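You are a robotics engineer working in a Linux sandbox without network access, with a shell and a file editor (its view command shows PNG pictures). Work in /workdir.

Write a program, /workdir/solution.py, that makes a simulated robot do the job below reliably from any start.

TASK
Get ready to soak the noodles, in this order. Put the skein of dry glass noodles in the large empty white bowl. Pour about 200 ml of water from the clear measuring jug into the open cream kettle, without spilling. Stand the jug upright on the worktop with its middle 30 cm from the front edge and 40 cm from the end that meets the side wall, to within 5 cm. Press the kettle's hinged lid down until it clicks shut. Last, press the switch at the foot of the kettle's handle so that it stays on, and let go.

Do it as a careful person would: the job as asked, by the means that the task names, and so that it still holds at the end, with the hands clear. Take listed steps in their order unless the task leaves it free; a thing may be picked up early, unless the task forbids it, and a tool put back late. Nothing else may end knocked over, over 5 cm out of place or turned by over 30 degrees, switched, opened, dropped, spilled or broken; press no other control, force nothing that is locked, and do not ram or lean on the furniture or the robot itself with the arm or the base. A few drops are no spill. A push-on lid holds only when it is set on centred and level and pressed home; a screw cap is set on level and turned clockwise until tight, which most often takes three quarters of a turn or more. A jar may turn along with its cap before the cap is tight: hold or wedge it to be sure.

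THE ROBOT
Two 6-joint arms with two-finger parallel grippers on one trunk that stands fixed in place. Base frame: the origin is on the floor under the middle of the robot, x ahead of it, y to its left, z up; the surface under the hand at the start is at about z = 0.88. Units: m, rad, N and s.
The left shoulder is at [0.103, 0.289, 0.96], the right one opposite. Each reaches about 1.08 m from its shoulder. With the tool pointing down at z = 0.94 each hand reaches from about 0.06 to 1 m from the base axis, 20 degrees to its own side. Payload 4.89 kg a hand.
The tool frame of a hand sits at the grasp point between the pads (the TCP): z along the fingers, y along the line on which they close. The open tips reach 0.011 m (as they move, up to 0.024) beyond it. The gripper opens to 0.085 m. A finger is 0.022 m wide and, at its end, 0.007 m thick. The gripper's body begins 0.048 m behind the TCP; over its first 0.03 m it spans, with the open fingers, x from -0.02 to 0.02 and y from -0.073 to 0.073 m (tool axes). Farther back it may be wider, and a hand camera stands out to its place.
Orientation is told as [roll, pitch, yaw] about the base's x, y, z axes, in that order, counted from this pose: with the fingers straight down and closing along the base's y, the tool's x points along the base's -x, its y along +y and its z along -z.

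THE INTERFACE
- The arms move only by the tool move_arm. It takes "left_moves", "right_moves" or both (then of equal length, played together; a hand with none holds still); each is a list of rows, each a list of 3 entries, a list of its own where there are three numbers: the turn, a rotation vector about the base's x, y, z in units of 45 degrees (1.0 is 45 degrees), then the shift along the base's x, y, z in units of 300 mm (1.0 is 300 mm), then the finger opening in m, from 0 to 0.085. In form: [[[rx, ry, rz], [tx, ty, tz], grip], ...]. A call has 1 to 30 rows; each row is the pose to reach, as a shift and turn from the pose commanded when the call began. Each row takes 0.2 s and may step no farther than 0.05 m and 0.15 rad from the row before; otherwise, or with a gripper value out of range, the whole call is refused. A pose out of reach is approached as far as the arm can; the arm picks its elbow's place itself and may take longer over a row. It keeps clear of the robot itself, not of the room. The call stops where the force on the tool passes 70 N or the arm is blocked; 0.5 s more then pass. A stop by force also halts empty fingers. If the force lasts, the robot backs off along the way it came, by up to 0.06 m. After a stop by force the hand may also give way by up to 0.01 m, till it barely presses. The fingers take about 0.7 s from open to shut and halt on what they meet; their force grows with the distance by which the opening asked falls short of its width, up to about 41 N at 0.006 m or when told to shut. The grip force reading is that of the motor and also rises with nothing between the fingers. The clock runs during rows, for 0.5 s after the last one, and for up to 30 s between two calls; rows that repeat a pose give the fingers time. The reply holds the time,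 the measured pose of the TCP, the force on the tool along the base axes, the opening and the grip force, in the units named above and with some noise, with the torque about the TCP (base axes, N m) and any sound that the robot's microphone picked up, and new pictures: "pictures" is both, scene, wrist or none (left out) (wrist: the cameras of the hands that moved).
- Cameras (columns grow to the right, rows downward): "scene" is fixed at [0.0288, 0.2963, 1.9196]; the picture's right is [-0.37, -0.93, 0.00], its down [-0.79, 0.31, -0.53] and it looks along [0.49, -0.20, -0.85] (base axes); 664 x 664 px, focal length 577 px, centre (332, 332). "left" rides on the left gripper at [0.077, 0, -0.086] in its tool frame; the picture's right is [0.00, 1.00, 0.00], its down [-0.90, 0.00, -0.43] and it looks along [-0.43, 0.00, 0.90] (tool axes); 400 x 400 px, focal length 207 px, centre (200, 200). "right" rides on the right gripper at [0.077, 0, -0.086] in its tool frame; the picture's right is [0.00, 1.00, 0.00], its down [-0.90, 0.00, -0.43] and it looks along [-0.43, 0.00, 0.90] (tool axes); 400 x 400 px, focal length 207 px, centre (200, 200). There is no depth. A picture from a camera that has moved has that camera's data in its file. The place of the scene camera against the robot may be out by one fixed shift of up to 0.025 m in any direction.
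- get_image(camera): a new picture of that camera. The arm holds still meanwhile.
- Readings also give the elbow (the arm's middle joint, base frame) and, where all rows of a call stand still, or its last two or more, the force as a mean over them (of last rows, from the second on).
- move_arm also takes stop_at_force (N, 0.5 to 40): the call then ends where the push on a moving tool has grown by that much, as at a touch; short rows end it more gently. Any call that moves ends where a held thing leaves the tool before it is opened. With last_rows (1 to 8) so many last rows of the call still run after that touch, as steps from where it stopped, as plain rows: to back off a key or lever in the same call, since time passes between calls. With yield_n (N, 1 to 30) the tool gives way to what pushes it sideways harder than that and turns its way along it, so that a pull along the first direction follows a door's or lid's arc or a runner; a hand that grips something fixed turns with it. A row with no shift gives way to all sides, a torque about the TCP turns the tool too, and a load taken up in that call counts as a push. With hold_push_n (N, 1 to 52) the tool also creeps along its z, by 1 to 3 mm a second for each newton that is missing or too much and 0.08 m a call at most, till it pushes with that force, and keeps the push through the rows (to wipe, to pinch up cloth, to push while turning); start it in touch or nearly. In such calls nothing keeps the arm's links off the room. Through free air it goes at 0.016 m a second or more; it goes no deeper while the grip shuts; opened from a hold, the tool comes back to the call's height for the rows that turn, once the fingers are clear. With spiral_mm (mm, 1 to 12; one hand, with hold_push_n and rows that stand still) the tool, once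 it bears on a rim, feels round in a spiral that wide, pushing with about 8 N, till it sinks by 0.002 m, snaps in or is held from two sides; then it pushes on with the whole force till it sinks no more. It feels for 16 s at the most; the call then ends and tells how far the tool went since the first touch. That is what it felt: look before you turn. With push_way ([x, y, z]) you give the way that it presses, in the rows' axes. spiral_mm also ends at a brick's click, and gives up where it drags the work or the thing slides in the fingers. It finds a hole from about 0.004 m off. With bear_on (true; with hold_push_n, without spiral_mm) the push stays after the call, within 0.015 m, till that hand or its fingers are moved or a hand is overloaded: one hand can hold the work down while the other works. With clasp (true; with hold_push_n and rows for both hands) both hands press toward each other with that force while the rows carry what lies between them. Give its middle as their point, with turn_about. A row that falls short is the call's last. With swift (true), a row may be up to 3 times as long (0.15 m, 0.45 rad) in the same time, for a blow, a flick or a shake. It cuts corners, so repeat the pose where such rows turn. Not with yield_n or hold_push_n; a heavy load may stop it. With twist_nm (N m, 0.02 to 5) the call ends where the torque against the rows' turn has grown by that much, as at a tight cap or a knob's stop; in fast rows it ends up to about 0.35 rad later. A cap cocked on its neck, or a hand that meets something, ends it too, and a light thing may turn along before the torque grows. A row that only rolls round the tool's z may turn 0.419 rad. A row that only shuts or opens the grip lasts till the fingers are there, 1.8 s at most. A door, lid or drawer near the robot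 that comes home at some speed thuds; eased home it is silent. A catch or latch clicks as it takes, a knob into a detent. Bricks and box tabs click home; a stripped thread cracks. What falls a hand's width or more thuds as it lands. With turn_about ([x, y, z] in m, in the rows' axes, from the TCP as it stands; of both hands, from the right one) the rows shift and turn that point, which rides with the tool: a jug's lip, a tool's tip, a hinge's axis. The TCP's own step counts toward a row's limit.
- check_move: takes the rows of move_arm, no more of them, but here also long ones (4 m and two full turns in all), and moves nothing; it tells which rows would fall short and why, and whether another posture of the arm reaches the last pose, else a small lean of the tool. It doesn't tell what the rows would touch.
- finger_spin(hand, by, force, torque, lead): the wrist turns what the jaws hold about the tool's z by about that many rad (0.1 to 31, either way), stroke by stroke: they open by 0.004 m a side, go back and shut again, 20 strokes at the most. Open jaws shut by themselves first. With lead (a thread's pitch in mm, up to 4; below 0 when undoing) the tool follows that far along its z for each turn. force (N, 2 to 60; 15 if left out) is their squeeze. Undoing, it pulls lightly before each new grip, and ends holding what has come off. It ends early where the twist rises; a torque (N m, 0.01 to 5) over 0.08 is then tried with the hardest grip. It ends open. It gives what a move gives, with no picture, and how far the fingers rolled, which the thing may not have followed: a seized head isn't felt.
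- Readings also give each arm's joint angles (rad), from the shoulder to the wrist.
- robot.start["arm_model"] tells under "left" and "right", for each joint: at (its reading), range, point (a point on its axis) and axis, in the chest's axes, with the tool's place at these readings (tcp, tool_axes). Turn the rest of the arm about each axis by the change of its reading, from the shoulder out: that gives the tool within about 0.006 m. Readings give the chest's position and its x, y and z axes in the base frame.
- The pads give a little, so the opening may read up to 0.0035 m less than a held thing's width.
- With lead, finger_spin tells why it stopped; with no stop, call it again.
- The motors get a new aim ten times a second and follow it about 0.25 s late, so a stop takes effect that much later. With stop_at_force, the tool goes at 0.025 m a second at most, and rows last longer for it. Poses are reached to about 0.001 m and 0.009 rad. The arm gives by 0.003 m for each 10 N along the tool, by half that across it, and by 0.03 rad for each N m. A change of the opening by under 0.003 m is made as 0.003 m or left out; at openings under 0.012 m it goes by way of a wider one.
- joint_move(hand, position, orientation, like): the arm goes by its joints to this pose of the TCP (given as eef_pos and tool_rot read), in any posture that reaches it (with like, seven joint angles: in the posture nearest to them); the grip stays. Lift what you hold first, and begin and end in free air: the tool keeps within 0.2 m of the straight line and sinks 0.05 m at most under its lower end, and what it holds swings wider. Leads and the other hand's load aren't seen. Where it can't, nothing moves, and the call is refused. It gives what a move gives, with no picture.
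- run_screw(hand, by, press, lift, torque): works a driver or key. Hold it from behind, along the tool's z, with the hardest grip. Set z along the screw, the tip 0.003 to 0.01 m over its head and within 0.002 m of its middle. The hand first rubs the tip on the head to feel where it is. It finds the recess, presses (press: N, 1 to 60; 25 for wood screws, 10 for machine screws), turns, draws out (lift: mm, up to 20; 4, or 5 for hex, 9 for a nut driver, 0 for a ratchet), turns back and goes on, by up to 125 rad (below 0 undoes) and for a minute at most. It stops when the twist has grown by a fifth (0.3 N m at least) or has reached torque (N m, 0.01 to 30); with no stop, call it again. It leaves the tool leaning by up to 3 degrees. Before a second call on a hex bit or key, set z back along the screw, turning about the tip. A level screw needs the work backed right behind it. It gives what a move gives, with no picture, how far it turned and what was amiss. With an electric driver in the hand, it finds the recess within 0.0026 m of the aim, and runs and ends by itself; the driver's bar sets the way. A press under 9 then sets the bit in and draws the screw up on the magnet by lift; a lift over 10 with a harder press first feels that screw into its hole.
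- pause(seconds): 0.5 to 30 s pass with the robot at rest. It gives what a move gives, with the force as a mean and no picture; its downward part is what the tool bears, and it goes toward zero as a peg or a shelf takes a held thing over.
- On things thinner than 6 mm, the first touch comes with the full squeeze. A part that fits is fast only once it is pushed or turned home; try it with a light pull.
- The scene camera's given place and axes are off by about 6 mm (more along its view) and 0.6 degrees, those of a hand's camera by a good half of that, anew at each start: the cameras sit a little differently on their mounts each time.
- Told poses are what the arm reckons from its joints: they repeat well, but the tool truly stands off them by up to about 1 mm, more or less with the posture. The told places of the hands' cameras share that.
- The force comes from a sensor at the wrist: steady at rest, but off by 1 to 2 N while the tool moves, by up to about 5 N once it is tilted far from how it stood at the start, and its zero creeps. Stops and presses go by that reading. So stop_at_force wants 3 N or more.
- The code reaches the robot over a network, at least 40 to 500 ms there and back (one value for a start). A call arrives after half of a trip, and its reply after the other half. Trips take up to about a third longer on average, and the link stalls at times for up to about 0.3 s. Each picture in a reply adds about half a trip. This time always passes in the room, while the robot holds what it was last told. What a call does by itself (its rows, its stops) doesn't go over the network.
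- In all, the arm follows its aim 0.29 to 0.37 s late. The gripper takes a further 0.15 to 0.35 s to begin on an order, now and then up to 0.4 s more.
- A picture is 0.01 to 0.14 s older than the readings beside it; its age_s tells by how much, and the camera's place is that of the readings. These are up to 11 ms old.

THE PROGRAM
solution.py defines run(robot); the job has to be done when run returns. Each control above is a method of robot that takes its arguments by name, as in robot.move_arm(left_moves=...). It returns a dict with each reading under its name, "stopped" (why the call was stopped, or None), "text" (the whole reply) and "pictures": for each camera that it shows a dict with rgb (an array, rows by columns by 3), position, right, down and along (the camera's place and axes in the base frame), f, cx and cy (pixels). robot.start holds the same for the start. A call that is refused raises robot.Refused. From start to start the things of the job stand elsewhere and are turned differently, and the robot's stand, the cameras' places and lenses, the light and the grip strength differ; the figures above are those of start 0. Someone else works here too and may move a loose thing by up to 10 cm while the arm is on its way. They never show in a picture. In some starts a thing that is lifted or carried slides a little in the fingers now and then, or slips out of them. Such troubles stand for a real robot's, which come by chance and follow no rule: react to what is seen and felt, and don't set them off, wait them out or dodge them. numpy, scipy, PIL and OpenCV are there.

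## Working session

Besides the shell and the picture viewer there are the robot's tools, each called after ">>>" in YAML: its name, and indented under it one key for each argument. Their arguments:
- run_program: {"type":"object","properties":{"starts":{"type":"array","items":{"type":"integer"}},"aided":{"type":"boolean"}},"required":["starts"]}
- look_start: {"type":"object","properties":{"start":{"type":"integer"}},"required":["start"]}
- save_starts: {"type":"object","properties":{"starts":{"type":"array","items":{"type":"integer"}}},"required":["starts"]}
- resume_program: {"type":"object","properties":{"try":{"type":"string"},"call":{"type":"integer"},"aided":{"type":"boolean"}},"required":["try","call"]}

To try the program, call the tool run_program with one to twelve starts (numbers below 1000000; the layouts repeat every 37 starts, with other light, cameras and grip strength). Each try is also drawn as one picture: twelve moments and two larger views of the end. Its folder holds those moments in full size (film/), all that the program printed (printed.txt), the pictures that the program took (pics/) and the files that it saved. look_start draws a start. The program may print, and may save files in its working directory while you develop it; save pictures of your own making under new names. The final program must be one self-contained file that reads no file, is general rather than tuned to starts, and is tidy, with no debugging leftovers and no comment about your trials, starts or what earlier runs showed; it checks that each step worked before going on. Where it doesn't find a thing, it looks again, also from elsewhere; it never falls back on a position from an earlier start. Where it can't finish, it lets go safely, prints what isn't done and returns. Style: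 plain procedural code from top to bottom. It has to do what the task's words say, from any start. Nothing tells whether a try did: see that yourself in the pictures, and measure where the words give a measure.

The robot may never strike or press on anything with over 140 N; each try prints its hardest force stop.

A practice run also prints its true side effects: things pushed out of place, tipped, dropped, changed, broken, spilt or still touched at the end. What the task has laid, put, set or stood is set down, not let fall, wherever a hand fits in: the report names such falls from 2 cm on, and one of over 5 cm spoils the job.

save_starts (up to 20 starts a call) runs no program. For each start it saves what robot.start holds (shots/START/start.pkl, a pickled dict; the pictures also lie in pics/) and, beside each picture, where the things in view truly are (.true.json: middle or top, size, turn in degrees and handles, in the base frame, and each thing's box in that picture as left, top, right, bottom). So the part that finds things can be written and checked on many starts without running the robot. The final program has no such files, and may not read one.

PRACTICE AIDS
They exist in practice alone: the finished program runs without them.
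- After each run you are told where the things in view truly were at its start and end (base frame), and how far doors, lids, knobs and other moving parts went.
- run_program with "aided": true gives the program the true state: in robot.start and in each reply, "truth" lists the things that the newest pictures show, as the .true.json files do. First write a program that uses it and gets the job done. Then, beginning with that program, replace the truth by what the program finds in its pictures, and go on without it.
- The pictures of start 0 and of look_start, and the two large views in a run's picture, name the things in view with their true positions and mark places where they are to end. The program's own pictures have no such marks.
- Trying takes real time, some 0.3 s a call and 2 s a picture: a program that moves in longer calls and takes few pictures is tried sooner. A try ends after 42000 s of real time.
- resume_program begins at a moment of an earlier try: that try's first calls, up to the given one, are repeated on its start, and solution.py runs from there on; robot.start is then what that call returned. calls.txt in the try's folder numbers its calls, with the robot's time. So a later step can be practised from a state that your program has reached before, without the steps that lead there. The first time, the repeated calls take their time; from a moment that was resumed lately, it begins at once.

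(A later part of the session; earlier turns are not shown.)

>>> run_program:
  starts: [85106,85101,85115,85100,85102,85103,85105,85107,85109,85110,85112,85120]

```text
start 85106: the program ran to its end; ended at 263 s after 105 calls; force stops 0; side effects: none; picture: runs/048_start85106/film.png
truly, at the start (base frame, m): skein of dry glass noodles middle [0.313, 0.241, 0.895], turned 134.0 degrees; soaking bowl middle [0.329, -0.149, 0.922], turned 15.0 degrees; measuring jug middle [0.445, 0.259, 0.952], turned -91.0 degrees; kettle middle [0.925, 0.317, 0.994], turned -70.0 degrees; worktop left of the sink top [0.45, -0.1, 0.88], turned -90.0 degrees; kettle lid middle [0.933, 0.297, 1.152], turned to 82.0 degrees (shut 0.0, open 82.0); kettle switch middle [0.842, 0.262, 0.918], turned to 0.0 degrees (shut 0.0, open 14.0)
truly, at the end (base frame, m): skein of dry glass noodles middle [0.329, -0.148, 0.926], turned 134.0 degrees; soaking bowl middle [0.329, -0.149, 0.922], turned 15.0 degrees; measuring jug middle [0.547, 0.21, 0.952], turned 108.0 degrees; kettle middle [0.925, 0.317, 0.994], turned -70.0 degrees; worktop left of the sink top [0.45, -0.1, 0.88], turned -90.0 degrees; kettle lid middle [0.916, 0.344, 1.095], turned to -0.0 degrees (shut 0.0, open 82.0); kettle switch middle [0.843, 0.262, 0.909], turned to 14.0 degrees (shut 0.0, open 14.0)
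truly, parts that move: kettle lid turns from 0 (shut) to 82 (open) degrees: 82 at the start, -0 to 82 on the way, -0 at the end; kettle switch turns from 0 (shut) to 14 (open) degrees: 0 at the start, 0 to 14 on the way, 14 at the end; kitchen scale tare button slides from 0 (shut) to 2 (open) mm: -0 at the start, -0 to -0 on the way, -0 at the end; induction plate heat dial turns from 210 (shut) to 0 (open) degrees: 210 at the start, 210 to 210 on the way, 210 at the end
191 of the jug's 266 ml went into the kettle.

start 85101: the program ran to its end; ended at 275 s after 103 calls; force stops 0; side effects: none; picture: runs/048_start85101/film.png
truly, at the start (base frame, m): skein of dry glass noodles middle [0.592, 0.178, 0.895], turned -15.0 degrees; soaking bowl middle [0.445, -0.26, 0.922], turned 169.0 degrees; measuring jug middle [0.328, 0.042, 0.952], turned -136.0 degrees; kettle middle [0.925, 0.317, 0.994], turned -70.0 degrees; worktop left of the sink top [0.45, -0.1, 0.88], turned -90.0 degrees; kettle lid middle [0.933, 0.297, 1.152], turned to 82.0 degrees (shut 0.0, open 82.0); kettle switch middle [0.842, 0.262, 0.918], turned to 0.0 degrees (shut 0.0, open 14.0)
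truly, at the end (base frame, m): skein of dry glass noodles middle [0.445, -0.259, 0.926], turned -51.0 degrees; soaking bowl middle [0.445, -0.26, 0.922], turned 169.0 degrees; measuring jug middle [0.548, 0.208, 0.952], turned 109.0 degrees; kettle middle [0.925, 0.317, 0.994], turned -70.0 degrees; kettle switch middle [0.843, 0.262, 0.909], turned to 14.0 degrees (shut 0.0, open 14.0)
truly, parts that move: kettle lid turns from 0 (shut) to 82 (open) degrees: 82 at the start, -0 to 82 on the way, -0 at the end; kettle switch turns from 0 (shut) to 14 (open) degrees: 0 at the start, 0 to 14 on the way, 14 at the end; induction plate heat dial turns from 210 (shut) to 0 (open) degrees: 210 at the start, 210 to 210 on the way, 210 at the end; kitchen scale tare button slides from 0 (shut) to 2 (open) mm: -0 at the start, -0 to -0 on the way, -0 at the end; second top drawer slides from 0 (shut) to 475 (open) mm: 0 at the start, 0 to 0 on the way, 0 at the end
202 of the jug's 267 ml went into the kettle.

start 85115: the program ran to its end; ended at 283 s after 105 calls; force stops 0; side effects: none; picture: runs/048_start85115/film.png
truly, at the start (base frame, m): skein of dry glass noodles middle [0.354, 0.248, 0.895], turned -100.0 degrees; soaking bowl middle [0.358, -0.366, 0.922], turned 74.0 degrees; measuring jug middle [0.354, 0.065, 0.952], turned -33.0 degrees; kettle middle [0.925, 0.317, 0.994], turned -70.0 degrees; worktop left of the sink top [0.45, -0.1, 0.88], turned -90.0 degrees; kettle lid middle [0.933, 0.297, 1.152], turned to 82.0 degrees (shut 0.0, open 82.0); kettle switch middle [0.842, 0.262, 0.918], turned to 0.0 degrees (shut 0.0, open 14.0)
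truly, at the end (base frame, m): skein of dry glass noodles middle [0.358, -0.366, 0.926], turned -6.0 degrees; soaking bowl middle [0.358, -0.366, 0.922], turned 74.0 degrees; measuring jug middle [0.546, 0.21, 0.952], turned 108.0 degrees; kettle middle [0.925, 0.317, 0.994], turned -70.0 degrees; worktop left of the sink top [0.45, -0.1, 0.88], turned -90.0 degrees; kettle lid middle [0.916, 0.344, 1.095], turned to -0.0 degrees (shut 0.0, open 82.0); kettle switch middle [0.843, 0.263, 0.909], turned to 14.0 degrees (shut 0.0, open 14.0)
truly, parts that move: kettle lid turns from 0 (shut) to 82 (open) degrees: 82 at the start, -0 to 82 on the way, -0 at the end; kettle switch turns from 0 (shut) to 14 (open) degrees: 0 at the start, 0 to 14 on the way, 14 at the end; kitchen scale tare button slides from 0 (shut) to 2 (open) mm: -0 at the start, -0 to -0 on the way, -0 at the end; induction plate heat dial turns from 210 (shut) to 0 (open) degrees: 210 at the start, 210 to 210 on the way, 210 at the end
201 of the jug's 266 ml went into the kettle.

start 85100: the program ran to its end; ended at 289 s after 103 calls; force stops 0; side effects: none; picture: runs/048_start85100/film.png
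truly, at the start (base frame, m): skein of dry glass noodles middle [0.348, 0.353, 0.895], turned 150.0 degrees; soaking bowl middle [0.334, -0.258, 0.922], turned 4.0 degrees; measuring jug middle [0.51, 0.269, 0.952], turned 1.0 degrees; kettle middle [0.925, 0.367, 0.994], turned -70.0 degrees; worktop left of the sink top [0.45, -0.05, 0.88], turned -90.0 degrees; kettle lid middle [0.933, 0.347, 1.152], turned to 82.0 degrees (shut 0.0, open 82.0); kettle switch middle [0.842, 0.312, 0.918], turned to 0.0 degrees (shut 0.0, open 14.0)
truly, at the end (base frame, m): skein of dry glass noodles middle [0.334, -0.258, 0.925], turned 124.0 degrees; soaking bowl middle [0.334, -0.258, 0.922], turned 4.0 degrees; measuring jug middle [0.546, 0.259, 0.952], turned 109.0 degrees; kettle middle [0.925, 0.367, 0.994], turned -70.0 degrees; worktop left of the sink top [0.45, -0.05, 0.88], turned -90.0 degrees; kettle lid middle [0.916, 0.394, 1.095], turned to -0.0 degrees (shut 0.0, open 82.0); kettle switch middle [0.843, 0.312, 0.909], turned to 14.0 degrees (shut 0.0, open 14.0)
truly, parts that move: kettle lid turns from 0 (shut) to 82 (open) degrees: 82 at the start, -0 to 82 on the way, -0 at the end; kettle switch turns from 0 (shut) to 14 (open) degrees: 0 at the start, 0 to 14 on the way, 14 at the end; kitchen scale tare button slides from 0 (shut) to 2 (open) mm: -0 at the start, -0 to -0 on the way, -0 at the end; second top drawer slides from 0 (shut) to 475 (open) mm: 0 at the start, 0 to 0 on the way, 0 at the end; induction plate heat dial turns from 210 (shut) to 0 (open) degrees: 210 at the start, 210 to 210 on the way, 210 at the end; second second drawer slides from 0 (shut) to 475 (open) mm: 0 at the start, 0 to 0 on the way, 0 at the end
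201 of the jug's 269 ml went into the kettle.

start 85102: the program ran to its end; ended at 224 s after 91 calls; force stops 0; side effects: none; picture: runs/048_start85102/film.png
truly, at the start (base frame, m): skein of dry glass noodles middle [0.481, 0.325, 0.895], turned -32.0 degrees; soaking bowl middle [0.488, -0.23, 0.922], turned -66.0 degrees; measuring jug middle [0.59, 0.143, 0.952], turned 91.0 degrees; kettle middle [0.975, 0.317, 0.994], turned -70.0 degrees; worktop left of the sink top [0.5, -0.1, 0.88], turned -90.0 degrees; kettle lid middle [0.983, 0.297, 1.152], turned to 82.0 degrees (shut 0.0, open 82.0); kettle switch middle [0.892, 0.262, 0.918], turned to 0.0 degrees (shut 0.0, open 14.0)
truly, at the end (base frame, m): skein of dry glass noodles middle [0.488, -0.23, 0.926], turned -47.0 degrees; soaking bowl middle [0.488, -0.23, 0.922], turned -66.0 degrees; measuring jug middle [0.598, 0.21, 0.952], turned 108.0 degrees; kettle middle [0.975, 0.317, 0.994], turned -70.0 degrees; kettle lid middle [0.966, 0.344, 1.095], turned to -0.0 degrees (shut 0.0, open 82.0); kettle switch middle [0.893, 0.262, 0.909], turned to 14.0 degrees (shut 0.0, open 14.0)
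truly, parts that move: kettle lid turns from 0 (shut) to 82 (open) degrees: 82 at the start, -0 to 82 on the way, -0 at the end; kettle switch turns from 0 (shut) to 14 (open) degrees: 0 at the start, 0 to 14 on the way, 14 at the end; induction plate heat dial turns from 210 (shut) to 0 (open) degrees: 210 at the start, 210 to 210 on the way, 210 at the end; kitchen scale tare button slides from 0 (shut) to 2 (open) mm: -0 at the start, -0 to -0 on the way, -0 at the end
200 of the jug's 269 ml went into the kettle.

start 85103: the program ran to its end; ended at 242 s after 105 calls; force stops 0; side effects: none; picture: runs/048_start85103/film.png
truly, at the start (base frame, m): skein of dry glass noodles middle [0.45, 0.248, 0.895], turned -50.0 degrees; soaking bowl middle [0.461, -0.206, 0.922], turned -86.0 degrees; measuring jug middle [0.602, 0.068, 0.952], turned 153.0 degrees; kettle middle [1.025, 0.317, 0.994], turned -70.0 degrees; worktop left of the sink top [0.55, -0.1, 0.88], turned -90.0 degrees; kettle lid middle [1.033, 0.297, 1.152], turned to 82.0 degrees (shut 0.0, open 82.0); kettle switch middle [0.942, 0.262, 0.918], turned to 0.0 degrees (shut 0.0, open 14.0)
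truly, at the end (base frame, m): skein of dry glass noodles middle [0.459, -0.207, 0.926], turned -50.0 degrees; soaking bowl middle [0.461, -0.206, 0.922], turned -86.0 degrees; measuring jug middle [0.646, 0.206, 0.952], turned 107.0 degrees; kettle middle [1.025, 0.317, 0.994], turned -70.0 degrees; kettle lid middle [1.016, 0.344, 1.095], turned to -0.0 degrees (shut 0.0, open 82.0); kettle switch middle [0.943, 0.263, 0.909], turned to 14.0 degrees (shut 0.0, open 14.0)
truly, parts that move: kettle lid turns from 0 (shut) to 82 (open) degrees: 82 at the start, -0 to 82 on the way, -0 at the end; kettle switch turns from 0 (shut) to 14 (open) degrees: 0 at the start, 0 to 14 on the way, 14 at the end; induction plate heat dial turns from 210 (shut) to 0 (open) degrees: 210 at the start, 210 to 210 on the way, 210 at the end; kitchen scale tare button slides from 0 (shut) to 2 (open) mm: -0 at the start, -0 to -0 on the way, -0 at the end; second second drawer slides from 0 (shut) to 475 (open) mm: 0 at the start, 0 to 0 on the way, 0 at the end
193 of the jug's 274 ml went into the kettle.

start 85105: the program ran to its end; ended at 251 s after 102 calls; force stops 0; side effects: none; picture: runs/048_start85105/film.png
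truly, at the start (base frame, m): skein of dry glass noodles middle [0.449, 0.306, 0.895], turned -118.0 degrees; soaking bowl middle [0.493, -0.276, 0.922], turned 119.0 degrees; measuring jug middle [0.618, 0.019, 0.952], turned 111.0 degrees; kettle middle [1.025, 0.317, 0.994], turned -70.0 degrees; worktop left of the sink top [0.55, -0.1, 0.88], turned -90.0 degrees; kettle lid middle [1.033, 0.297, 1.152], turned to 82.0 degrees (shut 0.0, open 82.0); kettle switch middle [0.942, 0.262, 0.918], turned to 0.0 degrees (shut 0.0, open 14.0)
truly, at the end (base frame, m): skein of dry glass noodles middle [0.493, -0.275, 0.926], turned 138.0 degrees; soaking bowl middle [0.493, -0.276, 0.922], turned 119.0 degrees; measuring jug middle [0.647, 0.21, 0.952], turned 109.0 degrees; kettle middle [1.025, 0.317, 0.994], turned -70.0 degrees; worktop left of the sink top [0.55, -0.1, 0.88], turned -90.0 degrees; kettle lid middle [1.016, 0.344, 1.095], turned to -0.0 degrees (shut 0.0, open 82.0); kettle switch middle [0.943, 0.263, 0.909], turned to 14.0 degrees (shut 0.0, open 14.0)
truly, parts that move: kettle lid turns from 0 (shut) to 82 (open) degrees: 82 at the start, -0 to 82 on the way, -0 at the end; kettle switch turns from 0 (shut) to 14 (open) degrees: 0 at the start, 0 to 14 on the way, 14 at the end; induction plate heat dial turns from 210 (shut) to 0 (open) degrees: 210 at the start, 210 to 210 on the way, 210 at the end; kitchen scale tare button slides from 0 (shut) to 2 (open) mm: -0 at the start, -0 to -0 on the way, -0 at the end; second top drawer slides from 0 (shut) to 475 (open) mm: 0 at the start, 0 to 0 on the way, 0 at the end; second second drawer slides from 0 (shut) to 475 (open) mm: 0 at the start, 0 to 0 on the way, 0 at the end
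199 of the jug's 305 ml went into the kettle.

start 85107: the program ran to its end; ended at 253 s after 103 calls; force stops 0; side effects: none; picture: runs/048_start85107/film.png
truly, at the start (base frame, m): skein of dry glass noodles middle [0.414, 0.282, 0.895], turned -12.0 degrees; soaking bowl middle [0.438, -0.302, 0.922], turned -106.0 degrees; measuring jug middle [0.431, 0.088, 0.952], turned 109.0 degrees; kettle middle [0.975, 0.317, 0.994], turned -70.0 degrees; worktop left of the sink top [0.5, -0.1, 0.88], turned -90.0 degrees; kettle lid middle [0.983, 0.297, 1.152], turned to 82.0 degrees (shut 0.0, open 82.0); kettle switch middle [0.892, 0.262, 0.918], turned to 0.0 degrees (shut 0.0, open 14.0)
truly, at the end (base frame, m): skein of dry glass noodles middle [0.439, -0.302, 0.926], turned 3.0 degrees; soaking bowl middle [0.438, -0.302, 0.922], turned -106.0 degrees; measuring jug middle [0.595, 0.209, 0.952], turned 107.0 degrees; kettle middle [0.975, 0.317, 0.994], turned -70.0 degrees; worktop left of the sink top [0.5, -0.1, 0.88], turned -90.0 degrees; kettle lid middle [0.966, 0.344, 1.095], turned to -0.0 degrees (shut 0.0, open 82.0); kettle switch middle [0.893, 0.262, 0.909], turned to 14.0 degrees (shut 0.0, open 14.0)
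truly, parts that move: kettle lid turns from 0 (shut) to 82 (open) degrees: 82 at the start, -0 to 82 on the way, -0 at the end; kettle switch turns from 0 (shut) to 14 (open) degrees: 0 at the start, 0 to 14 on the way, 14 at the end; induction plate heat dial turns from 210 (shut) to 0 (open) degrees: 210 at the start, 210 to 210 on the way, 210 at the end; kitchen scale tare button slides from 0 (shut) to 2 (open) mm: -0 at the start, -0 to -0 on the way, -0 at the end
198 of the jug's 293 ml went into the kettle.

start 85109: the program ran to its end; ended at 280 s after 106 calls; force stops 0; side effects: none; picture: runs/048_start85109/film.png
truly, at the start (base frame, m): skein of dry glass noodles middle [0.403, 0.218, 0.895], turned -16.0 degrees; soaking bowl middle [0.473, -0.333, 0.922], turned -83.0 degrees; measuring jug middle [0.486, 0.036, 0.952], turned -90.0 degrees; kettle middle [0.925, 0.317, 0.994], turned -70.0 degrees; worktop left of the sink top [0.45, -0.1, 0.88], turned -90.0 degrees; kettle lid middle [0.933, 0.297, 1.152], turned to 82.0 degrees (shut 0.0, open 82.0); kettle switch middle [0.842, 0.262, 0.918], turned to 0.0 degrees (shut 0.0, open 14.0)
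truly, at the end (base frame, m): skein of dry glass noodles middle [0.473, -0.333, 0.926], turned -2.0 degrees; soaking bowl middle [0.473, -0.333, 0.922], turned -83.0 degrees; measuring jug middle [0.545, 0.209, 0.952], turned 108.0 degrees; kettle middle [0.925, 0.317, 0.994], turned -70.0 degrees; worktop left of the sink top [0.45, -0.1, 0.88], turned -90.0 degrees; kettle lid middle [0.916, 0.344, 1.095], turned to -0.0 degrees (shut 0.0, open 82.0); kettle switch middle [0.843, 0.262, 0.909], turned to 14.0 degrees (shut 0.0, open 14.0)
truly, parts that move: kettle lid turns from 0 (shut) to 82 (open) degrees: 82 at the start, -0 to 82 on the way, -0 at the end; kettle switch turns from 0 (shut) to 14 (open) degrees: 0 at the start, 0 to 14 on the way, 14 at the end; induction plate heat dial turns from 210 (shut) to 0 (open) degrees: 210 at the start, 210 to 210 on the way, 210 at the end; kitchen scale tare button slides from 0 (shut) to 2 (open) mm: -0 at the start, -0 to -0 on the way, -0 at the end
212 of the jug's 302 ml went into the kettle.

start 85110: the program ran to its end; ended at 258 s after 104 calls; force stops 0; side effects: none; picture: runs/048_start85110/film.png
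truly, at the start (base frame, m): skein of dry glass noodles middle [0.42, 0.324, 0.895], turned -90.0 degrees; soaking bowl middle [0.53, -0.054, 0.922], turned -86.0 degrees; measuring jug middle [0.448, 0.167, 0.952], turned -24.0 degrees; kettle middle [0.975, 0.317, 0.994], turned -70.0 degrees; worktop left of the sink top [0.5, -0.1, 0.88], turned -90.0 degrees; kettle lid middle [0.983, 0.297, 1.152], turned to 82.0 degrees (shut 0.0, open 82.0); kettle switch middle [0.892, 0.262, 0.918], turned to 0.0 degrees (shut 0.0, open 14.0)
truly, at the end (base frame, m): skein of dry glass noodles middle [0.529, -0.054, 0.925], turned -26.0 degrees; soaking bowl middle [0.529, -0.054, 0.922], turned -86.0 degrees; measuring jug middle [0.6, 0.211, 0.952], turned 107.0 degrees; kettle middle [0.975, 0.317, 0.994], turned -70.0 degrees; worktop left of the sink top [0.5, -0.1, 0.88], turned -90.0 degrees; kettle lid middle [0.966, 0.344, 1.095], turned to -0.0 degrees (shut 0.0, open 82.0); kettle switch middle [0.893, 0.262, 0.909], turned to 14.0 degrees (shut 0.0, open 14.0)
truly, parts that move: kettle lid turns from 0 (shut) to 82 (open) degrees: 82 at the start, -0 to 82 on the way, -0 at the end; kettle switch turns from 0 (shut) to 14 (open) degrees: 0 at the start, 0 to 14 on the way, 14 at the end; induction plate heat dial turns from 210 (shut) to 0 (open) degrees: 210 at the start, 210 to 210 on the way, 210 at the end; kitchen scale tare button slides from 0 (shut) to 2 (open) mm: -0 at the start, -0 to -0 on the way, -0 at the end
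211 of the jug's 262 ml went into the kettle.

start 85112: the program ran to its end; ended at 270 s after 104 calls; force stops 0; side effects: none; picture: runs/048_start85112/film.png
truly, at the start (base frame, m): skein of dry glass noodles middle [0.341, 0.114, 0.895], turned 80.0 degrees; soaking bowl middle [0.411, -0.154, 0.922], turned 145.0 degrees; measuring jug middle [0.412, 0.313, 0.952], turned -72.0 degrees; kettle middle [0.975, 0.317, 0.994], turned -70.0 degrees; worktop left of the sink top [0.5, -0.1, 0.88], turned -90.0 degrees; kettle lid middle [0.983, 0.297, 1.152], turned to 82.0 degrees (shut 0.0, open 82.0); kettle switch middle [0.892, 0.262, 0.918], turned to 0.0 degrees (shut 0.0, open 14.0)
truly, at the end (base frame, m): skein of dry glass noodles middle [0.411, -0.154, 0.926], turned 21.0 degrees; soaking bowl middle [0.411, -0.154, 0.922], turned 145.0 degrees; measuring jug middle [0.596, 0.208, 0.952], turned 109.0 degrees; kettle middle [0.975, 0.317, 0.994], turned -70.0 degrees; worktop left of the sink top [0.5, -0.1, 0.88], turned -90.0 degrees; kettle lid middle [0.966, 0.344, 1.095], turned to -0.0 degrees (shut 0.0, open 82.0); kettle switch middle [0.893, 0.263, 0.909], turned to 14.0 degrees (shut 0.0, open 14.0)
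truly, parts that move: kettle lid turns from 0 (shut) to 82 (open) degrees: 82 at the start, -0 to 82 on the way, -0 at the end; kettle switch turns from 0 (shut) to 14 (open) degrees: 0 at the start, 0 to 14 on the way, 14 at the end; kitchen scale tare button slides from 0 (shut) to 2 (open) mm: -0 at the start, -0 to -0 on the way, -0 at the end; induction plate heat dial turns from 210 (shut) to 0 (open) degrees: 210 at the start, 210 to 210 on the way, 210 at the end
200 of the jug's 263 ml went into the kettle.

start 85120: the simulator could not run this start; take another
```

>>> run_program:
  starts: [85104,85108,85114,85117,85122,85124,85126,85128,85131,85132,85133,85136]

```text
start 85104: the program ran to its end; ended at 246 s after 102 calls; force stops 0; side effects: none; picture: runs/049_start85104/film.png
truly, at the start (base frame, m): skein of dry glass noodles middle [0.372, 0.121, 0.895], turned -82.0 degrees; soaking bowl middle [0.461, -0.296, 0.922], turned 63.0 degrees; measuring jug middle [0.519, 0.096, 0.952], turned 84.0 degrees; kettle middle [0.925, 0.317, 0.994], turned -70.0 degrees; worktop left of the sink top [0.45, -0.1, 0.88], turned -90.0 degrees; kettle lid middle [0.933, 0.297, 1.152], turned to 82.0 degrees (shut 0.0, open 82.0); kettle switch middle [0.842, 0.262, 0.918], turned to 0.0 degrees (shut 0.0, open 14.0)
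truly, at the end (base frame, m): skein of dry glass noodles middle [0.461, -0.296, 0.926], turned 174.0 degrees; soaking bowl middle [0.461, -0.296, 0.922], turned 63.0 degrees; measuring jug middle [0.544, 0.212, 0.952], turned 108.0 degrees; kettle middle [0.925, 0.317, 0.994], turned -70.0 degrees; worktop left of the sink top [0.45, -0.1, 0.88], turned -90.0 degrees; kettle lid middle [0.916, 0.344, 1.095], turned to -0.0 degrees (shut 0.0, open 82.0); kettle switch middle [0.843, 0.263, 0.909], turned to 14.0 degrees (shut 0.0, open 14.0)
truly, parts that move: kettle lid turns from 0 (shut) to 82 (open) degrees: 82 at the start, -0 to 82 on the way, -0 at the end; kettle switch turns from 0 (shut) to 14 (open) degrees: 0 at the start, 0 to 14 on the way, 14 at the end; induction plate heat dial turns from 210 (shut) to 0 (open) degrees: 210 at the start, 210 to 210 on the way, 210 at the end; kitchen scale tare button slides from 0 (shut) to 2 (open) mm: -0 at the start, -0 to -0 on the way, -0 at the end
203 of the jug's 300 ml went into the kettle.

start 85108: the program ran to its end; ended at 255 s after 104 calls; force stops 0; side effects: none; picture: runs/049_start85108/film.png
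truly, at the start (base frame, m): skein of dry glass noodles middle [0.406, 0.267, 0.895], turned -111.0 degrees; soaking bowl middle [0.355, -0.303, 0.922], turned 89.0 degrees; measuring jug middle [0.529, -0.008, 0.952], turned 80.0 degrees; kettle middle [0.925, 0.317, 0.994], turned -70.0 degrees; worktop left of the sink top [0.45, -0.1, 0.88], turned -90.0 degrees; kettle lid middle [0.933, 0.297, 1.152], turned to 82.0 degrees (shut 0.0, open 82.0); kettle switch middle [0.842, 0.262, 0.918], turned to 0.0 degrees (shut 0.0, open 14.0)
truly, at the end (base frame, m): skein of dry glass noodles middle [0.356, -0.303, 0.926], turned 173.0 degrees; soaking bowl middle [0.355, -0.303, 0.922], turned 89.0 degrees; measuring jug middle [0.546, 0.21, 0.952], turned 109.0 degrees; kettle middle [0.925, 0.317, 0.994], turned -70.0 degrees; worktop left of the sink top [0.45, -0.1, 0.88], turned -90.0 degrees; kettle lid middle [0.916, 0.344, 1.095], turned to -0.0 degrees (shut 0.0, open 82.0); kettle switch middle [0.843, 0.263, 0.909], turned to 14.0 degrees (shut 0.0, open 14.0)
truly, parts that move: kettle lid turns from 0 (shut) to 82 (open) degrees: 82 at the start, -0 to 82 on the way, -0 at the end; kettle switch turns from 0 (shut) to 14 (open) degrees: 0 at the start, 0 to 14 on the way, 14 at the end; induction plate heat dial turns from 210 (shut) to 0 (open) degrees: 210 at the start, 210 to 210 on the way, 210 at the end; kitchen scale tare button slides from 0 (shut) to 2 (open) mm: -0 at the start, -0 to -0 on the way, -0 at the end
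197 of the jug's 260 ml went into the kettle.

start 85114: the program ran to its end; ended at 262 s after 104 calls; force stops 0; side effects: none; picture: runs/049_start85114/film.png
truly, at the start (base frame, m): skein of dry glass noodles middle [0.521, 0.32, 0.895], turned -164.0 degrees; soaking bowl middle [0.469, -0.145, 0.922], turned -20.0 degrees; measuring jug middle [0.523, 0.156, 0.952], turned -69.0 degrees; kettle middle [1.025, 0.317, 0.994], turned -70.0 degrees; worktop left of the sink top [0.55, -0.1, 0.88], turned -90.0 degrees; kettle lid middle [1.033, 0.297, 1.152], turned to 82.0 degrees (shut 0.0, open 82.0); kettle switch middle [0.942, 0.262, 0.918], turned to 0.0 degrees (shut 0.0, open 14.0)
truly, at the end (base frame, m): skein of dry glass noodles middle [0.468, -0.145, 0.926], turned 136.0 degrees; soaking bowl middle [0.469, -0.145, 0.922], turned -20.0 degrees; kettle middle [1.025, 0.317, 0.994], turned -70.0 degrees; kettle lid middle [1.016, 0.344, 1.095], turned to -0.0 degrees (shut 0.0, open 82.0); kettle switch middle [0.943, 0.263, 0.909], turned to 14.0 degrees (shut 0.0, open 14.0)
truly, parts that move: kettle lid turns from 0 (shut) to 82 (open) degrees: 82 at the start, -0 to 82 on the way, -0 at the end; kettle switch turns from 0 (shut) to 14 (open) degrees: 0 at the start, 0 to 14 on the way, 14 at the end; kitchen scale tare button slides from 0 (shut) to 2 (open) mm: -0 at the start, -0 to -0 on the way, -0 at the end; induction plate heat dial turns from 210 (shut) to 0 (open) degrees: 210 at the start, 210 to 210 on the way, 210 at the end; second second drawer slides from 0 (shut) to 475 (open) mm: 0 at the start, 0 to 0 on the way, 0 at the end
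199 of the jug's 315 ml went into the kettle.

start 85117: the program ran to its end; ended at 248 s after 102 calls; force stops 0; side effects: none; picture: runs/049_start85117/film.png
truly, at the start (base frame, m): skein of dry glass noodles middle [0.317, 0.274, 0.895], turned -134.0 degrees; soaking bowl middle [0.431, -0.159, 0.922], turned -81.0 degrees; measuring jug middle [0.47, 0.085, 0.952], turned 57.0 degrees; kettle middle [0.925, 0.317, 0.994], turned -70.0 degrees; worktop left of the sink top [0.45, -0.1, 0.88], turned -90.0 degrees; kettle lid middle [0.933, 0.297, 1.152], turned to 82.0 degrees (shut 0.0, open 82.0); kettle switch middle [0.842, 0.262, 0.918], turned to 0.0 degrees (shut 0.0, open 14.0)
truly, at the end (base frame, m): skein of dry glass noodles middle [0.431, -0.159, 0.926], turned 137.0 degrees; soaking bowl middle [0.431, -0.159, 0.922], turned -81.0 degrees; measuring jug middle [0.545, 0.21, 0.952], turned 107.0 degrees; kettle middle [0.925, 0.317, 0.994], turned -70.0 degrees; kettle lid middle [0.916, 0.344, 1.095], turned to -0.0 degrees (shut 0.0, open 82.0); kettle switch middle [0.843, 0.262, 0.909], turned to 14.0 degrees (shut 0.0, open 14.0)
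truly, parts that move: kettle lid turns from 0 (shut) to 82 (open) degrees: 82 at the start, -0 to 82 on the way, -0 at the end; kettle switch turns from 0 (shut) to 14 (open) degrees: 0 at the start, 0 to 14 on the way, 14 at the end; induction plate heat dial turns from 210 (shut) to 0 (open) degrees: 210 at the start, 210 to 210 on the way, 210 at the end; kitchen scale tare button slides from 0 (shut) to 2 (open) mm: -0 at the start, -0 to -0 on the way, -0 at the end
205 of the jug's 305 ml went into the kettle.

start 85122: the program ran to its end; ended at 283 s after 103 calls; force stops 0; side effects: none; picture: runs/049_start85122/film.png
truly, at the start (base frame, m): skein of dry glass noodles middle [0.468, 0.337, 0.895], turned 133.0 degrees; soaking bowl middle [0.502, -0.247, 0.922], turned -137.0 degrees; measuring jug middle [0.44, 0.021, 0.952], turned -133.0 degrees; kettle middle [0.975, 0.367, 0.994], turned -70.0 degrees; worktop left of the sink top [0.5, -0.05, 0.88], turned -90.0 degrees; kettle lid middle [0.983, 0.347, 1.152], turned to 82.0 degrees (shut 0.0, open 82.0); kettle switch middle [0.892, 0.312, 0.918], turned to 0.0 degrees (shut 0.0, open 14.0)
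truly, at the end (base frame, m): skein of dry glass noodles middle [0.503, -0.246, 0.926], turned 140.0 degrees; soaking bowl middle [0.502, -0.247, 0.922], turned -137.0 degrees; measuring jug middle [0.599, 0.258, 0.952], turned 108.0 degrees; kettle middle [0.975, 0.367, 0.994], turned -70.0 degrees; worktop left of the sink top [0.5, -0.05, 0.88], turned -90.0 degrees; kettle lid middle [0.966, 0.394, 1.095], turned to -0.0 degrees (shut 0.0, open 82.0); kettle switch middle [0.893, 0.312, 0.909], turned to 14.0 degrees (shut 0.0, open 14.0)
truly, parts that move: kettle lid turns from 0 (shut) to 82 (open) degrees: 82 at the start, -0 to 82 on the way, -0 at the end; kettle switch turns from 0 (shut) to 14 (open) degrees: 0 at the start, 0 to 14 on the way, 14 at the end; induction plate heat dial turns from 210 (shut) to 0 (open) degrees: 210 at the start, 210 to 210 on the way, 210 at the end; kitchen scale tare button slides from 0 (shut) to 2 (open) mm: -0 at the start, -0 to -0 on the way, -0 at the end
198 of the jug's 266 ml went into the kettle.

start 85124: the program ran to its end; ended at 287 s after 105 calls; force stops 0; side effects: none; picture: runs/049_start85124/film.png
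truly, at the start (base frame, m): skein of dry glass noodles middle [0.325, 0.282, 0.895], turned 22.0 degrees; soaking bowl middle [0.444, -0.365, 0.922], turned -124.0 degrees; measuring jug middle [0.428, 0.049, 0.952], turned -4.0 degrees; kettle middle [0.925, 0.317, 0.994], turned -70.0 degrees; worktop left of the sink top [0.45, -0.1, 0.88], turned -90.0 degrees; kettle lid middle [0.933, 0.297, 1.152], turned to 82.0 degrees (shut 0.0, open 82.0); kettle switch middle [0.842, 0.262, 0.918], turned to 0.0 degrees (shut 0.0, open 14.0)
truly, at the end (base frame, m): skein of dry glass noodles middle [0.443, -0.365, 0.926], turned -8.0 degrees; soaking bowl middle [0.444, -0.365, 0.922], turned -124.0 degrees; measuring jug middle [0.545, 0.209, 0.952], turned 110.0 degrees; kettle middle [0.925, 0.317, 0.994], turned -70.0 degrees; worktop left of the sink top [0.45, -0.1, 0.88], turned -90.0 degrees; kettle lid middle [0.916, 0.344, 1.095], turned to -0.0 degrees (shut 0.0, open 82.0); kettle switch middle [0.843, 0.262, 0.909], turned to 14.0 degrees (shut 0.0, open 14.0)
truly, parts that move: kettle lid turns from 0 (shut) to 82 (open) degrees: 82 at the start, -0 to 82 on the way, -0 at the end; kettle switch turns from 0 (shut) to 14 (open) degrees: 0 at the start, 0 to 14 on the way, 14 at the end; induction plate heat dial turns from 210 (shut) to 0 (open) degrees: 210 at the start, 210 to 210 on the way, 210 at the end; kitchen scale tare button slides from 0 (shut) to 2 (open) mm: -0 at the start, -0 to -0 on the way, -0 at the end; second second drawer slides from 0 (shut) to 475 (open) mm: 0 at the start, 0 to 0 on the way, 0 at the end
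193 of the jug's 278 ml went into the kettle.

start 85126: the program ran to its end; ended at 284 s after 104 calls; force stops 0; side effects: none; picture: runs/049_start85126/film.png
truly, at the start (base frame, m): skein of dry glass noodles middle [0.35, 0.284, 0.895], turned 74.0 degrees; soaking bowl middle [0.529, -0.286, 0.922], turned 154.0 degrees; measuring jug middle [0.521, 0.152, 0.952], turned -127.0 degrees; kettle middle [0.975, 0.317, 0.994], turned -70.0 degrees; worktop left of the sink top [0.5, -0.1, 0.88], turned -90.0 degrees; kettle lid middle [0.983, 0.297, 1.152], turned to 82.0 degrees (shut 0.0, open 82.0); kettle switch middle [0.892, 0.262, 0.918], turned to 0.0 degrees (shut 0.0, open 14.0)
truly, at the end (base frame, m): skein of dry glass noodles middle [0.529, -0.287, 0.926], turned -4.0 degrees; soaking bowl middle [0.529, -0.287, 0.922], turned 154.0 degrees; kettle middle [0.975, 0.317, 0.994], turned -70.0 degrees; worktop left of the sink top [0.5, -0.1, 0.88], turned -90.0 degrees; kettle lid middle [0.966, 0.344, 1.095], turned to -0.0 degrees (shut 0.0, open 82.0); kettle switch middle [0.893, 0.262, 0.909], turned to 14.0 degrees (shut 0.0, open 14.0)
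truly, parts that move: kettle lid turns from 0 (shut) to 82 (open) degrees: 82 at the start, -0 to 82 on the way, -0 at the end; kettle switch turns from 0 (shut) to 14 (open) degrees: 0 at the start, 0 to 14 on the way, 14 at the end; induction plate heat dial turns from 210 (shut) to 0 (open) degrees: 210 at the start, 210 to 210 on the way, 210 at the end; kitchen scale tare button slides from 0 (shut) to 2 (open) mm: -0 at the start, -0 to -0 on the way, -0 at the end
207 of the jug's 305 ml went into the kettle.

start 85128: the program ran to its end; ended at 267 s after 107 calls; force stops 0; side effects: none; picture: runs/049_start85128/film.png
truly, at the start (base frame, m): skein of dry glass noodles middle [0.434, 0.272, 0.895], turned 105.0 degrees; soaking bowl middle [0.441, -0.194, 0.922], turned -110.0 degrees; measuring jug middle [0.614, 0.071, 0.952], turned -78.0 degrees; kettle middle [1.025, 0.317, 0.994], turned -70.0 degrees; worktop left of the sink top [0.55, -0.1, 0.88], turned -90.0 degrees; kettle lid middle [1.033, 0.297, 1.152], turned to 82.0 degrees (shut 0.0, open 82.0); kettle switch middle [0.942, 0.262, 0.918], turned to 0.0 degrees (shut 0.0, open 14.0)
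truly, at the end (base frame, m): skein of dry glass noodles middle [0.44, -0.195, 0.926], turned 133.0 degrees; soaking bowl middle [0.441, -0.194, 0.922], turned -110.0 degrees; measuring jug middle [0.648, 0.207, 0.952], turned 109.0 degrees; kettle middle [1.025, 0.317, 0.994], turned -70.0 degrees; kettle lid middle [1.016, 0.344, 1.095], turned to -0.0 degrees (shut 0.0, open 82.0); kettle switch middle [0.943, 0.262, 0.909], turned to 14.0 degrees (shut 0.0, open 14.0)
truly, parts that move: kettle lid turns from 0 (shut) to 82 (open) degrees: 82 at the start, -0 to 82 on the way, -0 at the end; kettle switch turns from 0 (shut) to 14 (open) degrees: 0 at the start, 0 to 14 on the way, 14 at the end; induction plate heat dial turns from 210 (shut) to 0 (open) degrees: 210 at the start, 210 to 210 on the way, 210 at the end; kitchen scale tare button slides from 0 (shut) to 2 (open) mm: -0 at the start, -0 to -0 on the way, -0 at the end; second second drawer slides from 0 (shut) to 475 (open) mm: 0 at the start, 0 to 0 on the way, 0 at the end
198 of the jug's 272 ml went into the kettle.

start 85131: the program ran to its end; ended at 250 s after 102 calls; force stops 0; side effects: none; picture: runs/049_start85131/film.png
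truly, at the start (base frame, m): skein of dry glass noodles middle [0.368, 0.227, 0.895], turned -21.0 degrees; soaking bowl middle [0.341, -0.041, 0.922], turned -66.0 degrees; measuring jug middle [0.5, 0.257, 0.952], turned 90.0 degrees; kettle middle [0.925, 0.367, 0.994], turned -70.0 degrees; worktop left of the sink top [0.45, -0.05, 0.88], turned -90.0 degrees; kettle lid middle [0.933, 0.347, 1.152], turned to 82.0 degrees (shut 0.0, open 82.0); kettle switch middle [0.842, 0.312, 0.918], turned to 0.0 degrees (shut 0.0, open 14.0)
truly, at the end (base frame, m): skein of dry glass noodles middle [0.34, -0.041, 0.926], turned -52.0 degrees; soaking bowl middle [0.341, -0.041, 0.922], turned -66.0 degrees; measuring jug middle [0.547, 0.26, 0.952], turned 109.0 degrees; kettle middle [0.925, 0.367, 0.994], turned -70.0 degrees; worktop left of the sink top [0.45, -0.05, 0.88], turned -90.0 degrees; kettle lid middle [0.916, 0.394, 1.095], turned to -0.0 degrees (shut 0.0, open 82.0); kettle switch middle [0.843, 0.312, 0.909], turned to 14.0 degrees (shut 0.0, open 14.0)
truly, parts that move: kettle lid turns from 0 (shut) to 82 (open) degrees: 82 at the start, -0 to 82 on the way, -0 at the end; kettle switch turns from 0 (shut) to 14 (open) degrees: 0 at the start, 0 to 14 on the way, 14 at the end; induction plate heat dial turns from 210 (shut) to 0 (open) degrees: 210 at the start, 210 to 210 on the way, 210 at the end; second top drawer slides from 0 (shut) to 475 (open) mm: 0 at the start, 0 to 0 on the way, 0 at the end; kitchen scale tare button slides from 0 (shut) to 2 (open) mm: -0 at the start, -0 to -0 on the way, -0 at the end; second second drawer slides from 0 (shut) to 475 (open) mm: 0 at the start, 0 to 0 on the way, 0 at the end
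210 of the jug's 285 ml went into the kettle.

start 85132: the program ran to its end; ended at 252 s after 104 calls; force stops 0; side effects: none; picture: runs/049_start85132/film.png
truly, at the start (base frame, m): skein of dry glass noodles middle [0.476, 0.312, 0.895], turned -105.0 degrees; soaking bowl middle [0.478, -0.081, 0.922], turned -93.0 degrees; measuring jug middle [0.351, 0.133, 0.952], turned -82.0 degrees; kettle middle [0.975, 0.367, 0.994], turned -70.0 degrees; worktop left of the sink top [0.5, -0.05, 0.88], turned -90.0 degrees; kettle lid middle [0.983, 0.347, 1.152], turned to 82.0 degrees (shut 0.0, open 82.0); kettle switch middle [0.892, 0.312, 0.918], turned to 0.0 degrees (shut 0.0, open 14.0); kitchen scale tare button middle [0.543, -0.375, 0.899], slid to -0.0 (shut 0.0, open 0.002)
truly, at the end (base frame, m): skein of dry glass noodles middle [0.479, -0.082, 0.926], turned 135.0 degrees; soaking bowl middle [0.478, -0.081, 0.922], turned -93.0 degrees; measuring jug middle [0.595, 0.259, 0.952], turned 107.0 degrees; kettle middle [0.975, 0.367, 0.994], turned -70.0 degrees; kettle lid middle [0.966, 0.394, 1.095], turned to -0.0 degrees (shut 0.0, open 82.0); kettle switch middle [0.893, 0.313, 0.909], turned to 14.0 degrees (shut 0.0, open 14.0)
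truly, parts that move: kettle lid turns from 0 (shut) to 82 (open) degrees: 82 at the start, -0 to 82 on the way, -0 at the end; kettle switch turns from 0 (shut) to 14 (open) degrees: 0 at the start, 0 to 14 on the way, 14 at the end; kitchen scale tare button slides from 0 (shut) to 2 (open) mm: -0 at the start, -0 to -0 on the way, -0 at the end; induction plate heat dial turns from 210 (shut) to 0 (open) degrees: 210 at the start, 210 to 210 on the way, 210 at the end
202 of the jug's 291 ml went into the kettle.

start 85133: the program ran to its end; ended at 261 s after 103 calls; force stops 0; side effects: none; picture: runs/049_start85133/film.png
truly, at the start (base frame, m): skein of dry glass noodles middle [0.29, 0.326, 0.895], turned 160.0 degrees; soaking bowl middle [0.409, -0.168, 0.922], turned 95.0 degrees; measuring jug middle [0.474, 0.232, 0.952], turned 70.0 degrees; kettle middle [0.925, 0.317, 0.994], turned -70.0 degrees; worktop left of the sink top [0.45, -0.1, 0.88], turned -90.0 degrees; kettle lid middle [0.933, 0.297, 1.152], turned to 82.0 degrees (shut 0.0, open 82.0); kettle switch middle [0.842, 0.262, 0.918], turned to 0.0 degrees (shut 0.0, open 14.0)
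truly, at the end (base frame, m): skein of dry glass noodles middle [0.411, -0.171, 0.925], turned 134.0 degrees; soaking bowl middle [0.409, -0.168, 0.922], turned 95.0 degrees; kettle middle [0.925, 0.317, 0.994], turned -70.0 degrees; worktop left of the sink top [0.45, -0.1, 0.88], turned -90.0 degrees; kettle lid middle [0.916, 0.344, 1.095], turned to -0.0 degrees (shut 0.0, open 82.0); kettle switch middle [0.843, 0.262, 0.909], turned to 14.0 degrees (shut 0.0, open 14.0)
truly, parts that move: kettle lid turns from 0 (shut) to 82 (open) degrees: 82 at the start, -0 to 82 on the way, -0 at the end; kettle switch turns from 0 (shut) to 14 (open) degrees: 0 at the start, 0 to 14 on the way, 14 at the end; induction plate heat dial turns from 210 (shut) to 0 (open) degrees: 210 at the start, 210 to 210 on the way, 210 at the end; kitchen scale tare button slides from 0 (shut) to 2 (open) mm: -0 at the start, -0 to -0 on the way, -0 at the end
196 of the jug's 265 ml went into the kettle.

start 85136: the program ran to its end; ended at 262 s after 103 calls; force stops 0; side effects: none; picture: runs/049_start85136/film.png
truly, at the start (base frame, m): skein of dry glass noodles middle [0.36, 0.245, 0.895], turned 102.0 degrees; soaking bowl middle [0.552, -0.438, 0.922], turned -32.0 degrees; measuring jug middle [0.517, 0.02, 0.952], turned 154.0 degrees; kettle middle [0.975, 0.317, 0.994], turned -70.0 degrees; worktop left of the sink top [0.5, -0.1, 0.88], turned -90.0 degrees; kettle lid middle [0.983, 0.297, 1.152], turned to 82.0 degrees (shut 0.0, open 82.0); kettle switch middle [0.892, 0.262, 0.918], turned to 0.0 degrees (shut 0.0, open 14.0)
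truly, at the end (base frame, m): skein of dry glass noodles middle [0.552, -0.438, 0.926], turned -18.0 degrees; soaking bowl middle [0.552, -0.438, 0.922], turned -32.0 degrees; measuring jug middle [0.598, 0.209, 0.952], turned 107.0 degrees; kettle middle [0.975, 0.317, 0.994], turned -70.0 degrees; worktop left of the sink top [0.5, -0.1, 0.88], turned -90.0 degrees; kettle lid middle [0.966, 0.344, 1.095], turned to -0.0 degrees (shut 0.0, open 82.0); kettle switch middle [0.893, 0.263, 0.909], turned to 14.0 degrees (shut 0.0, open 14.0)
truly, parts that move: kettle lid turns from 0 (shut) to 82 (open) degrees: 82 at the start, -0 to 82 on the way, -0 at the end; kettle switch turns from 0 (shut) to 14 (open) degrees: 0 at the start, 0 to 14 on the way, 14 at the end; induction plate heat dial turns from 210 (shut) to 0 (open) degrees: 210 at the start, 210 to 210 on the way, 210 at the end; kitchen scale tare button slides from 0 (shut) to 2 (open) mm: -0 at the start, -0 to -0 on the way, -0 at the end
200 of the jug's 290 ml went into the kettle.
```

```bash
cd /workdir && for d in runs/048_* runs/049_*; do [ -f $d/calls.txt ] && echo "$d calls $(wc -l < $d/calls.txt) pauses $(grep -c pause $d/calls.txt) pictures $(grep -c get_image $d/calls.txt) $(cmp -s $d/solution.py solution.py && echo same)"; done; md5sum solution.py dev/final_v3.py
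```

```text
runs/048_start85100 calls 103 pauses 5 pictures 18 same
runs/048_start85101 calls 103 pauses 5 pictures 18 same
runs/048_start85102 calls 91 pauses 5 pictures 16 same
runs/048_start85103 calls 105 pauses 5 pictures 19 same
runs/048_start85105 calls 102 pauses 5 pictures 18 same
runs/048_start85106 calls 105 pauses 5 pictures 18 same
runs/048_start85107 calls 103 pauses 5 pictures 18 same
runs/048_start85109 calls 106 pauses 5 pictures 18 same
runs/048_start85110 calls 104 pauses 5 pictures 18 same
runs/048_start85112 calls 104 pauses 5 pictures 18 same
runs/048_start85115 calls 105 pauses 5 pictures 18 same
runs/049_start85104 calls 102 pauses 5 pictures 18 same
runs/049_start85108 calls 104 pauses 5 pictures 18 same
runs/049_start85114 calls 104 pauses 5 pictures 18 same
runs/049_start85117 calls 102 pauses 5 pictures 18 same
runs/049_start85122 calls 103 pauses 5 pictures 18 same
runs/049_start85124 calls 105 pauses 5 pictures 18 same
runs/049_start85126 calls 104 pauses 5 pictures 18 same
runs/049_start85128 calls 107 pauses 5 pictures 19 same
runs/049_start85131 calls 102 pauses 5 pictures 18 same
runs/049_start85132 calls 104 pauses 5 pictures 18 same
runs/049_start85133 calls 103 pauses 5 pictures 18 same
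runs/049_start85136 calls 103 pauses 5 pictures 18 same
9525ea4b0f2c1fcc5cbccc89d8f56e99  solution.py
9525ea4b0f2c1fcc5cbccc89d8f56e99  dev/final_v3.py
```

```bash
cd /workdir && md5sum solution.py dev/final_v3.py && ls runs | tail -30 && for s in 85114 85126 85133; do ls runs/049_start$s runs/049_start$s/pics; cat runs/049_start$s/printed.txt; done
```

```text
9525ea4b0f2c1fcc5cbccc89d8f56e99  solution.py
9525ea4b0f2c1fcc5cbccc89d8f56e99  dev/final_v3.py
047_start43
047_start6
047_start74001
047_start74043
047_start74051
047_start74068
047_start80
048_start85100
048_start85101
048_start85102
048_start85103
048_start85105
048_start85106
048_start85107
048_start85109
048_start85110
048_start85112
048_start85115
049_start85104
049_start85108
049_start85114
049_start85117
049_start85122
049_start85124
049_start85126
049_start85128
049_start85131
049_start85132
049_start85133
049_start85136
runs/049_start85114:
calls.txt
film
film.png
pics
printed.txt
solution.py

runs/049_start85114/pics:
000_left.json
000_left.png
000_right.json
000_right.png
000_scene.json
000_scene.png
004_left.json
004_left.png
007_left.json
007_left.png
010_left.json
010_left.png
027_left.json
027_left.png
029_left.json
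029_left.png
034_left.json
034_left.png
040_left.json
040_left.png
043_left.json
043_left.png
046_left.json
046_left.png
062_left.json
062_left.png
067_left.json
067_left.png
070_left.json
070_left.png
078_left.json
078_left.png
104_left.json
104_left.png
109_left.json
109_left.png
113_left.json
113_left.png
123_left.json
123_left.png
130_left.json
130_left.png
199 of the jug's 315 ml went into the kettle.
runs/049_start85126:
calls.txt
film
film.png
pics
printed.txt
solution.py

runs/049_start85126/pics:
000_left.json
000_left.png
000_right.json
000_right.png
000_scene.json
000_scene.png
004_left.json
004_left.png
009_right.json
009_right.png
012_right.json
012_right.png
029_right.json
029_right.png
031_right.json
031_right.png
036_right.json
036_right.png
042_left.json
042_left.png
046_left.json
046_left.png
048_left.json
048_left.png
063_left.json
063_left.png
068_left.json
068_left.png
071_left.json
071_left.png
079_left.json
079_left.png
105_left.json
105_left.png
110_left.json
110_left.png
113_left.json
113_left.png
124_left.json
124_left.png
131_left.json
131_left.png
207 of the jug's 305 ml went into the kettle.
runs/049_start85133:
calls.txt
film
film.png
pics
printed.txt
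solution.py

runs/049_start85133/pics:
000_left.json
000_left.png
000_right.json
000_right.png
000_scene.json
000_scene.png
004_left.json
004_left.png
007_left.json
007_left.png
010_left.json
010_left.png
027_left.json
027_left.png
029_left.json
029_left.png
034_left.json
034_left.png
040_left.json
040_left.png
043_left.json
043_left.png
046_left.json
046_left.png
060_left.json
060_left.png
065_left.json
065_left.png
069_left.json
069_left.png
077_left.json
077_left.png
104_left.json
104_left.png
108_left.json
108_left.png
112_left.json
112_left.png
122_left.json
122_left.png
129_left.json
129_left.png
196 of the jug's 265 ml went into the kettle.
```

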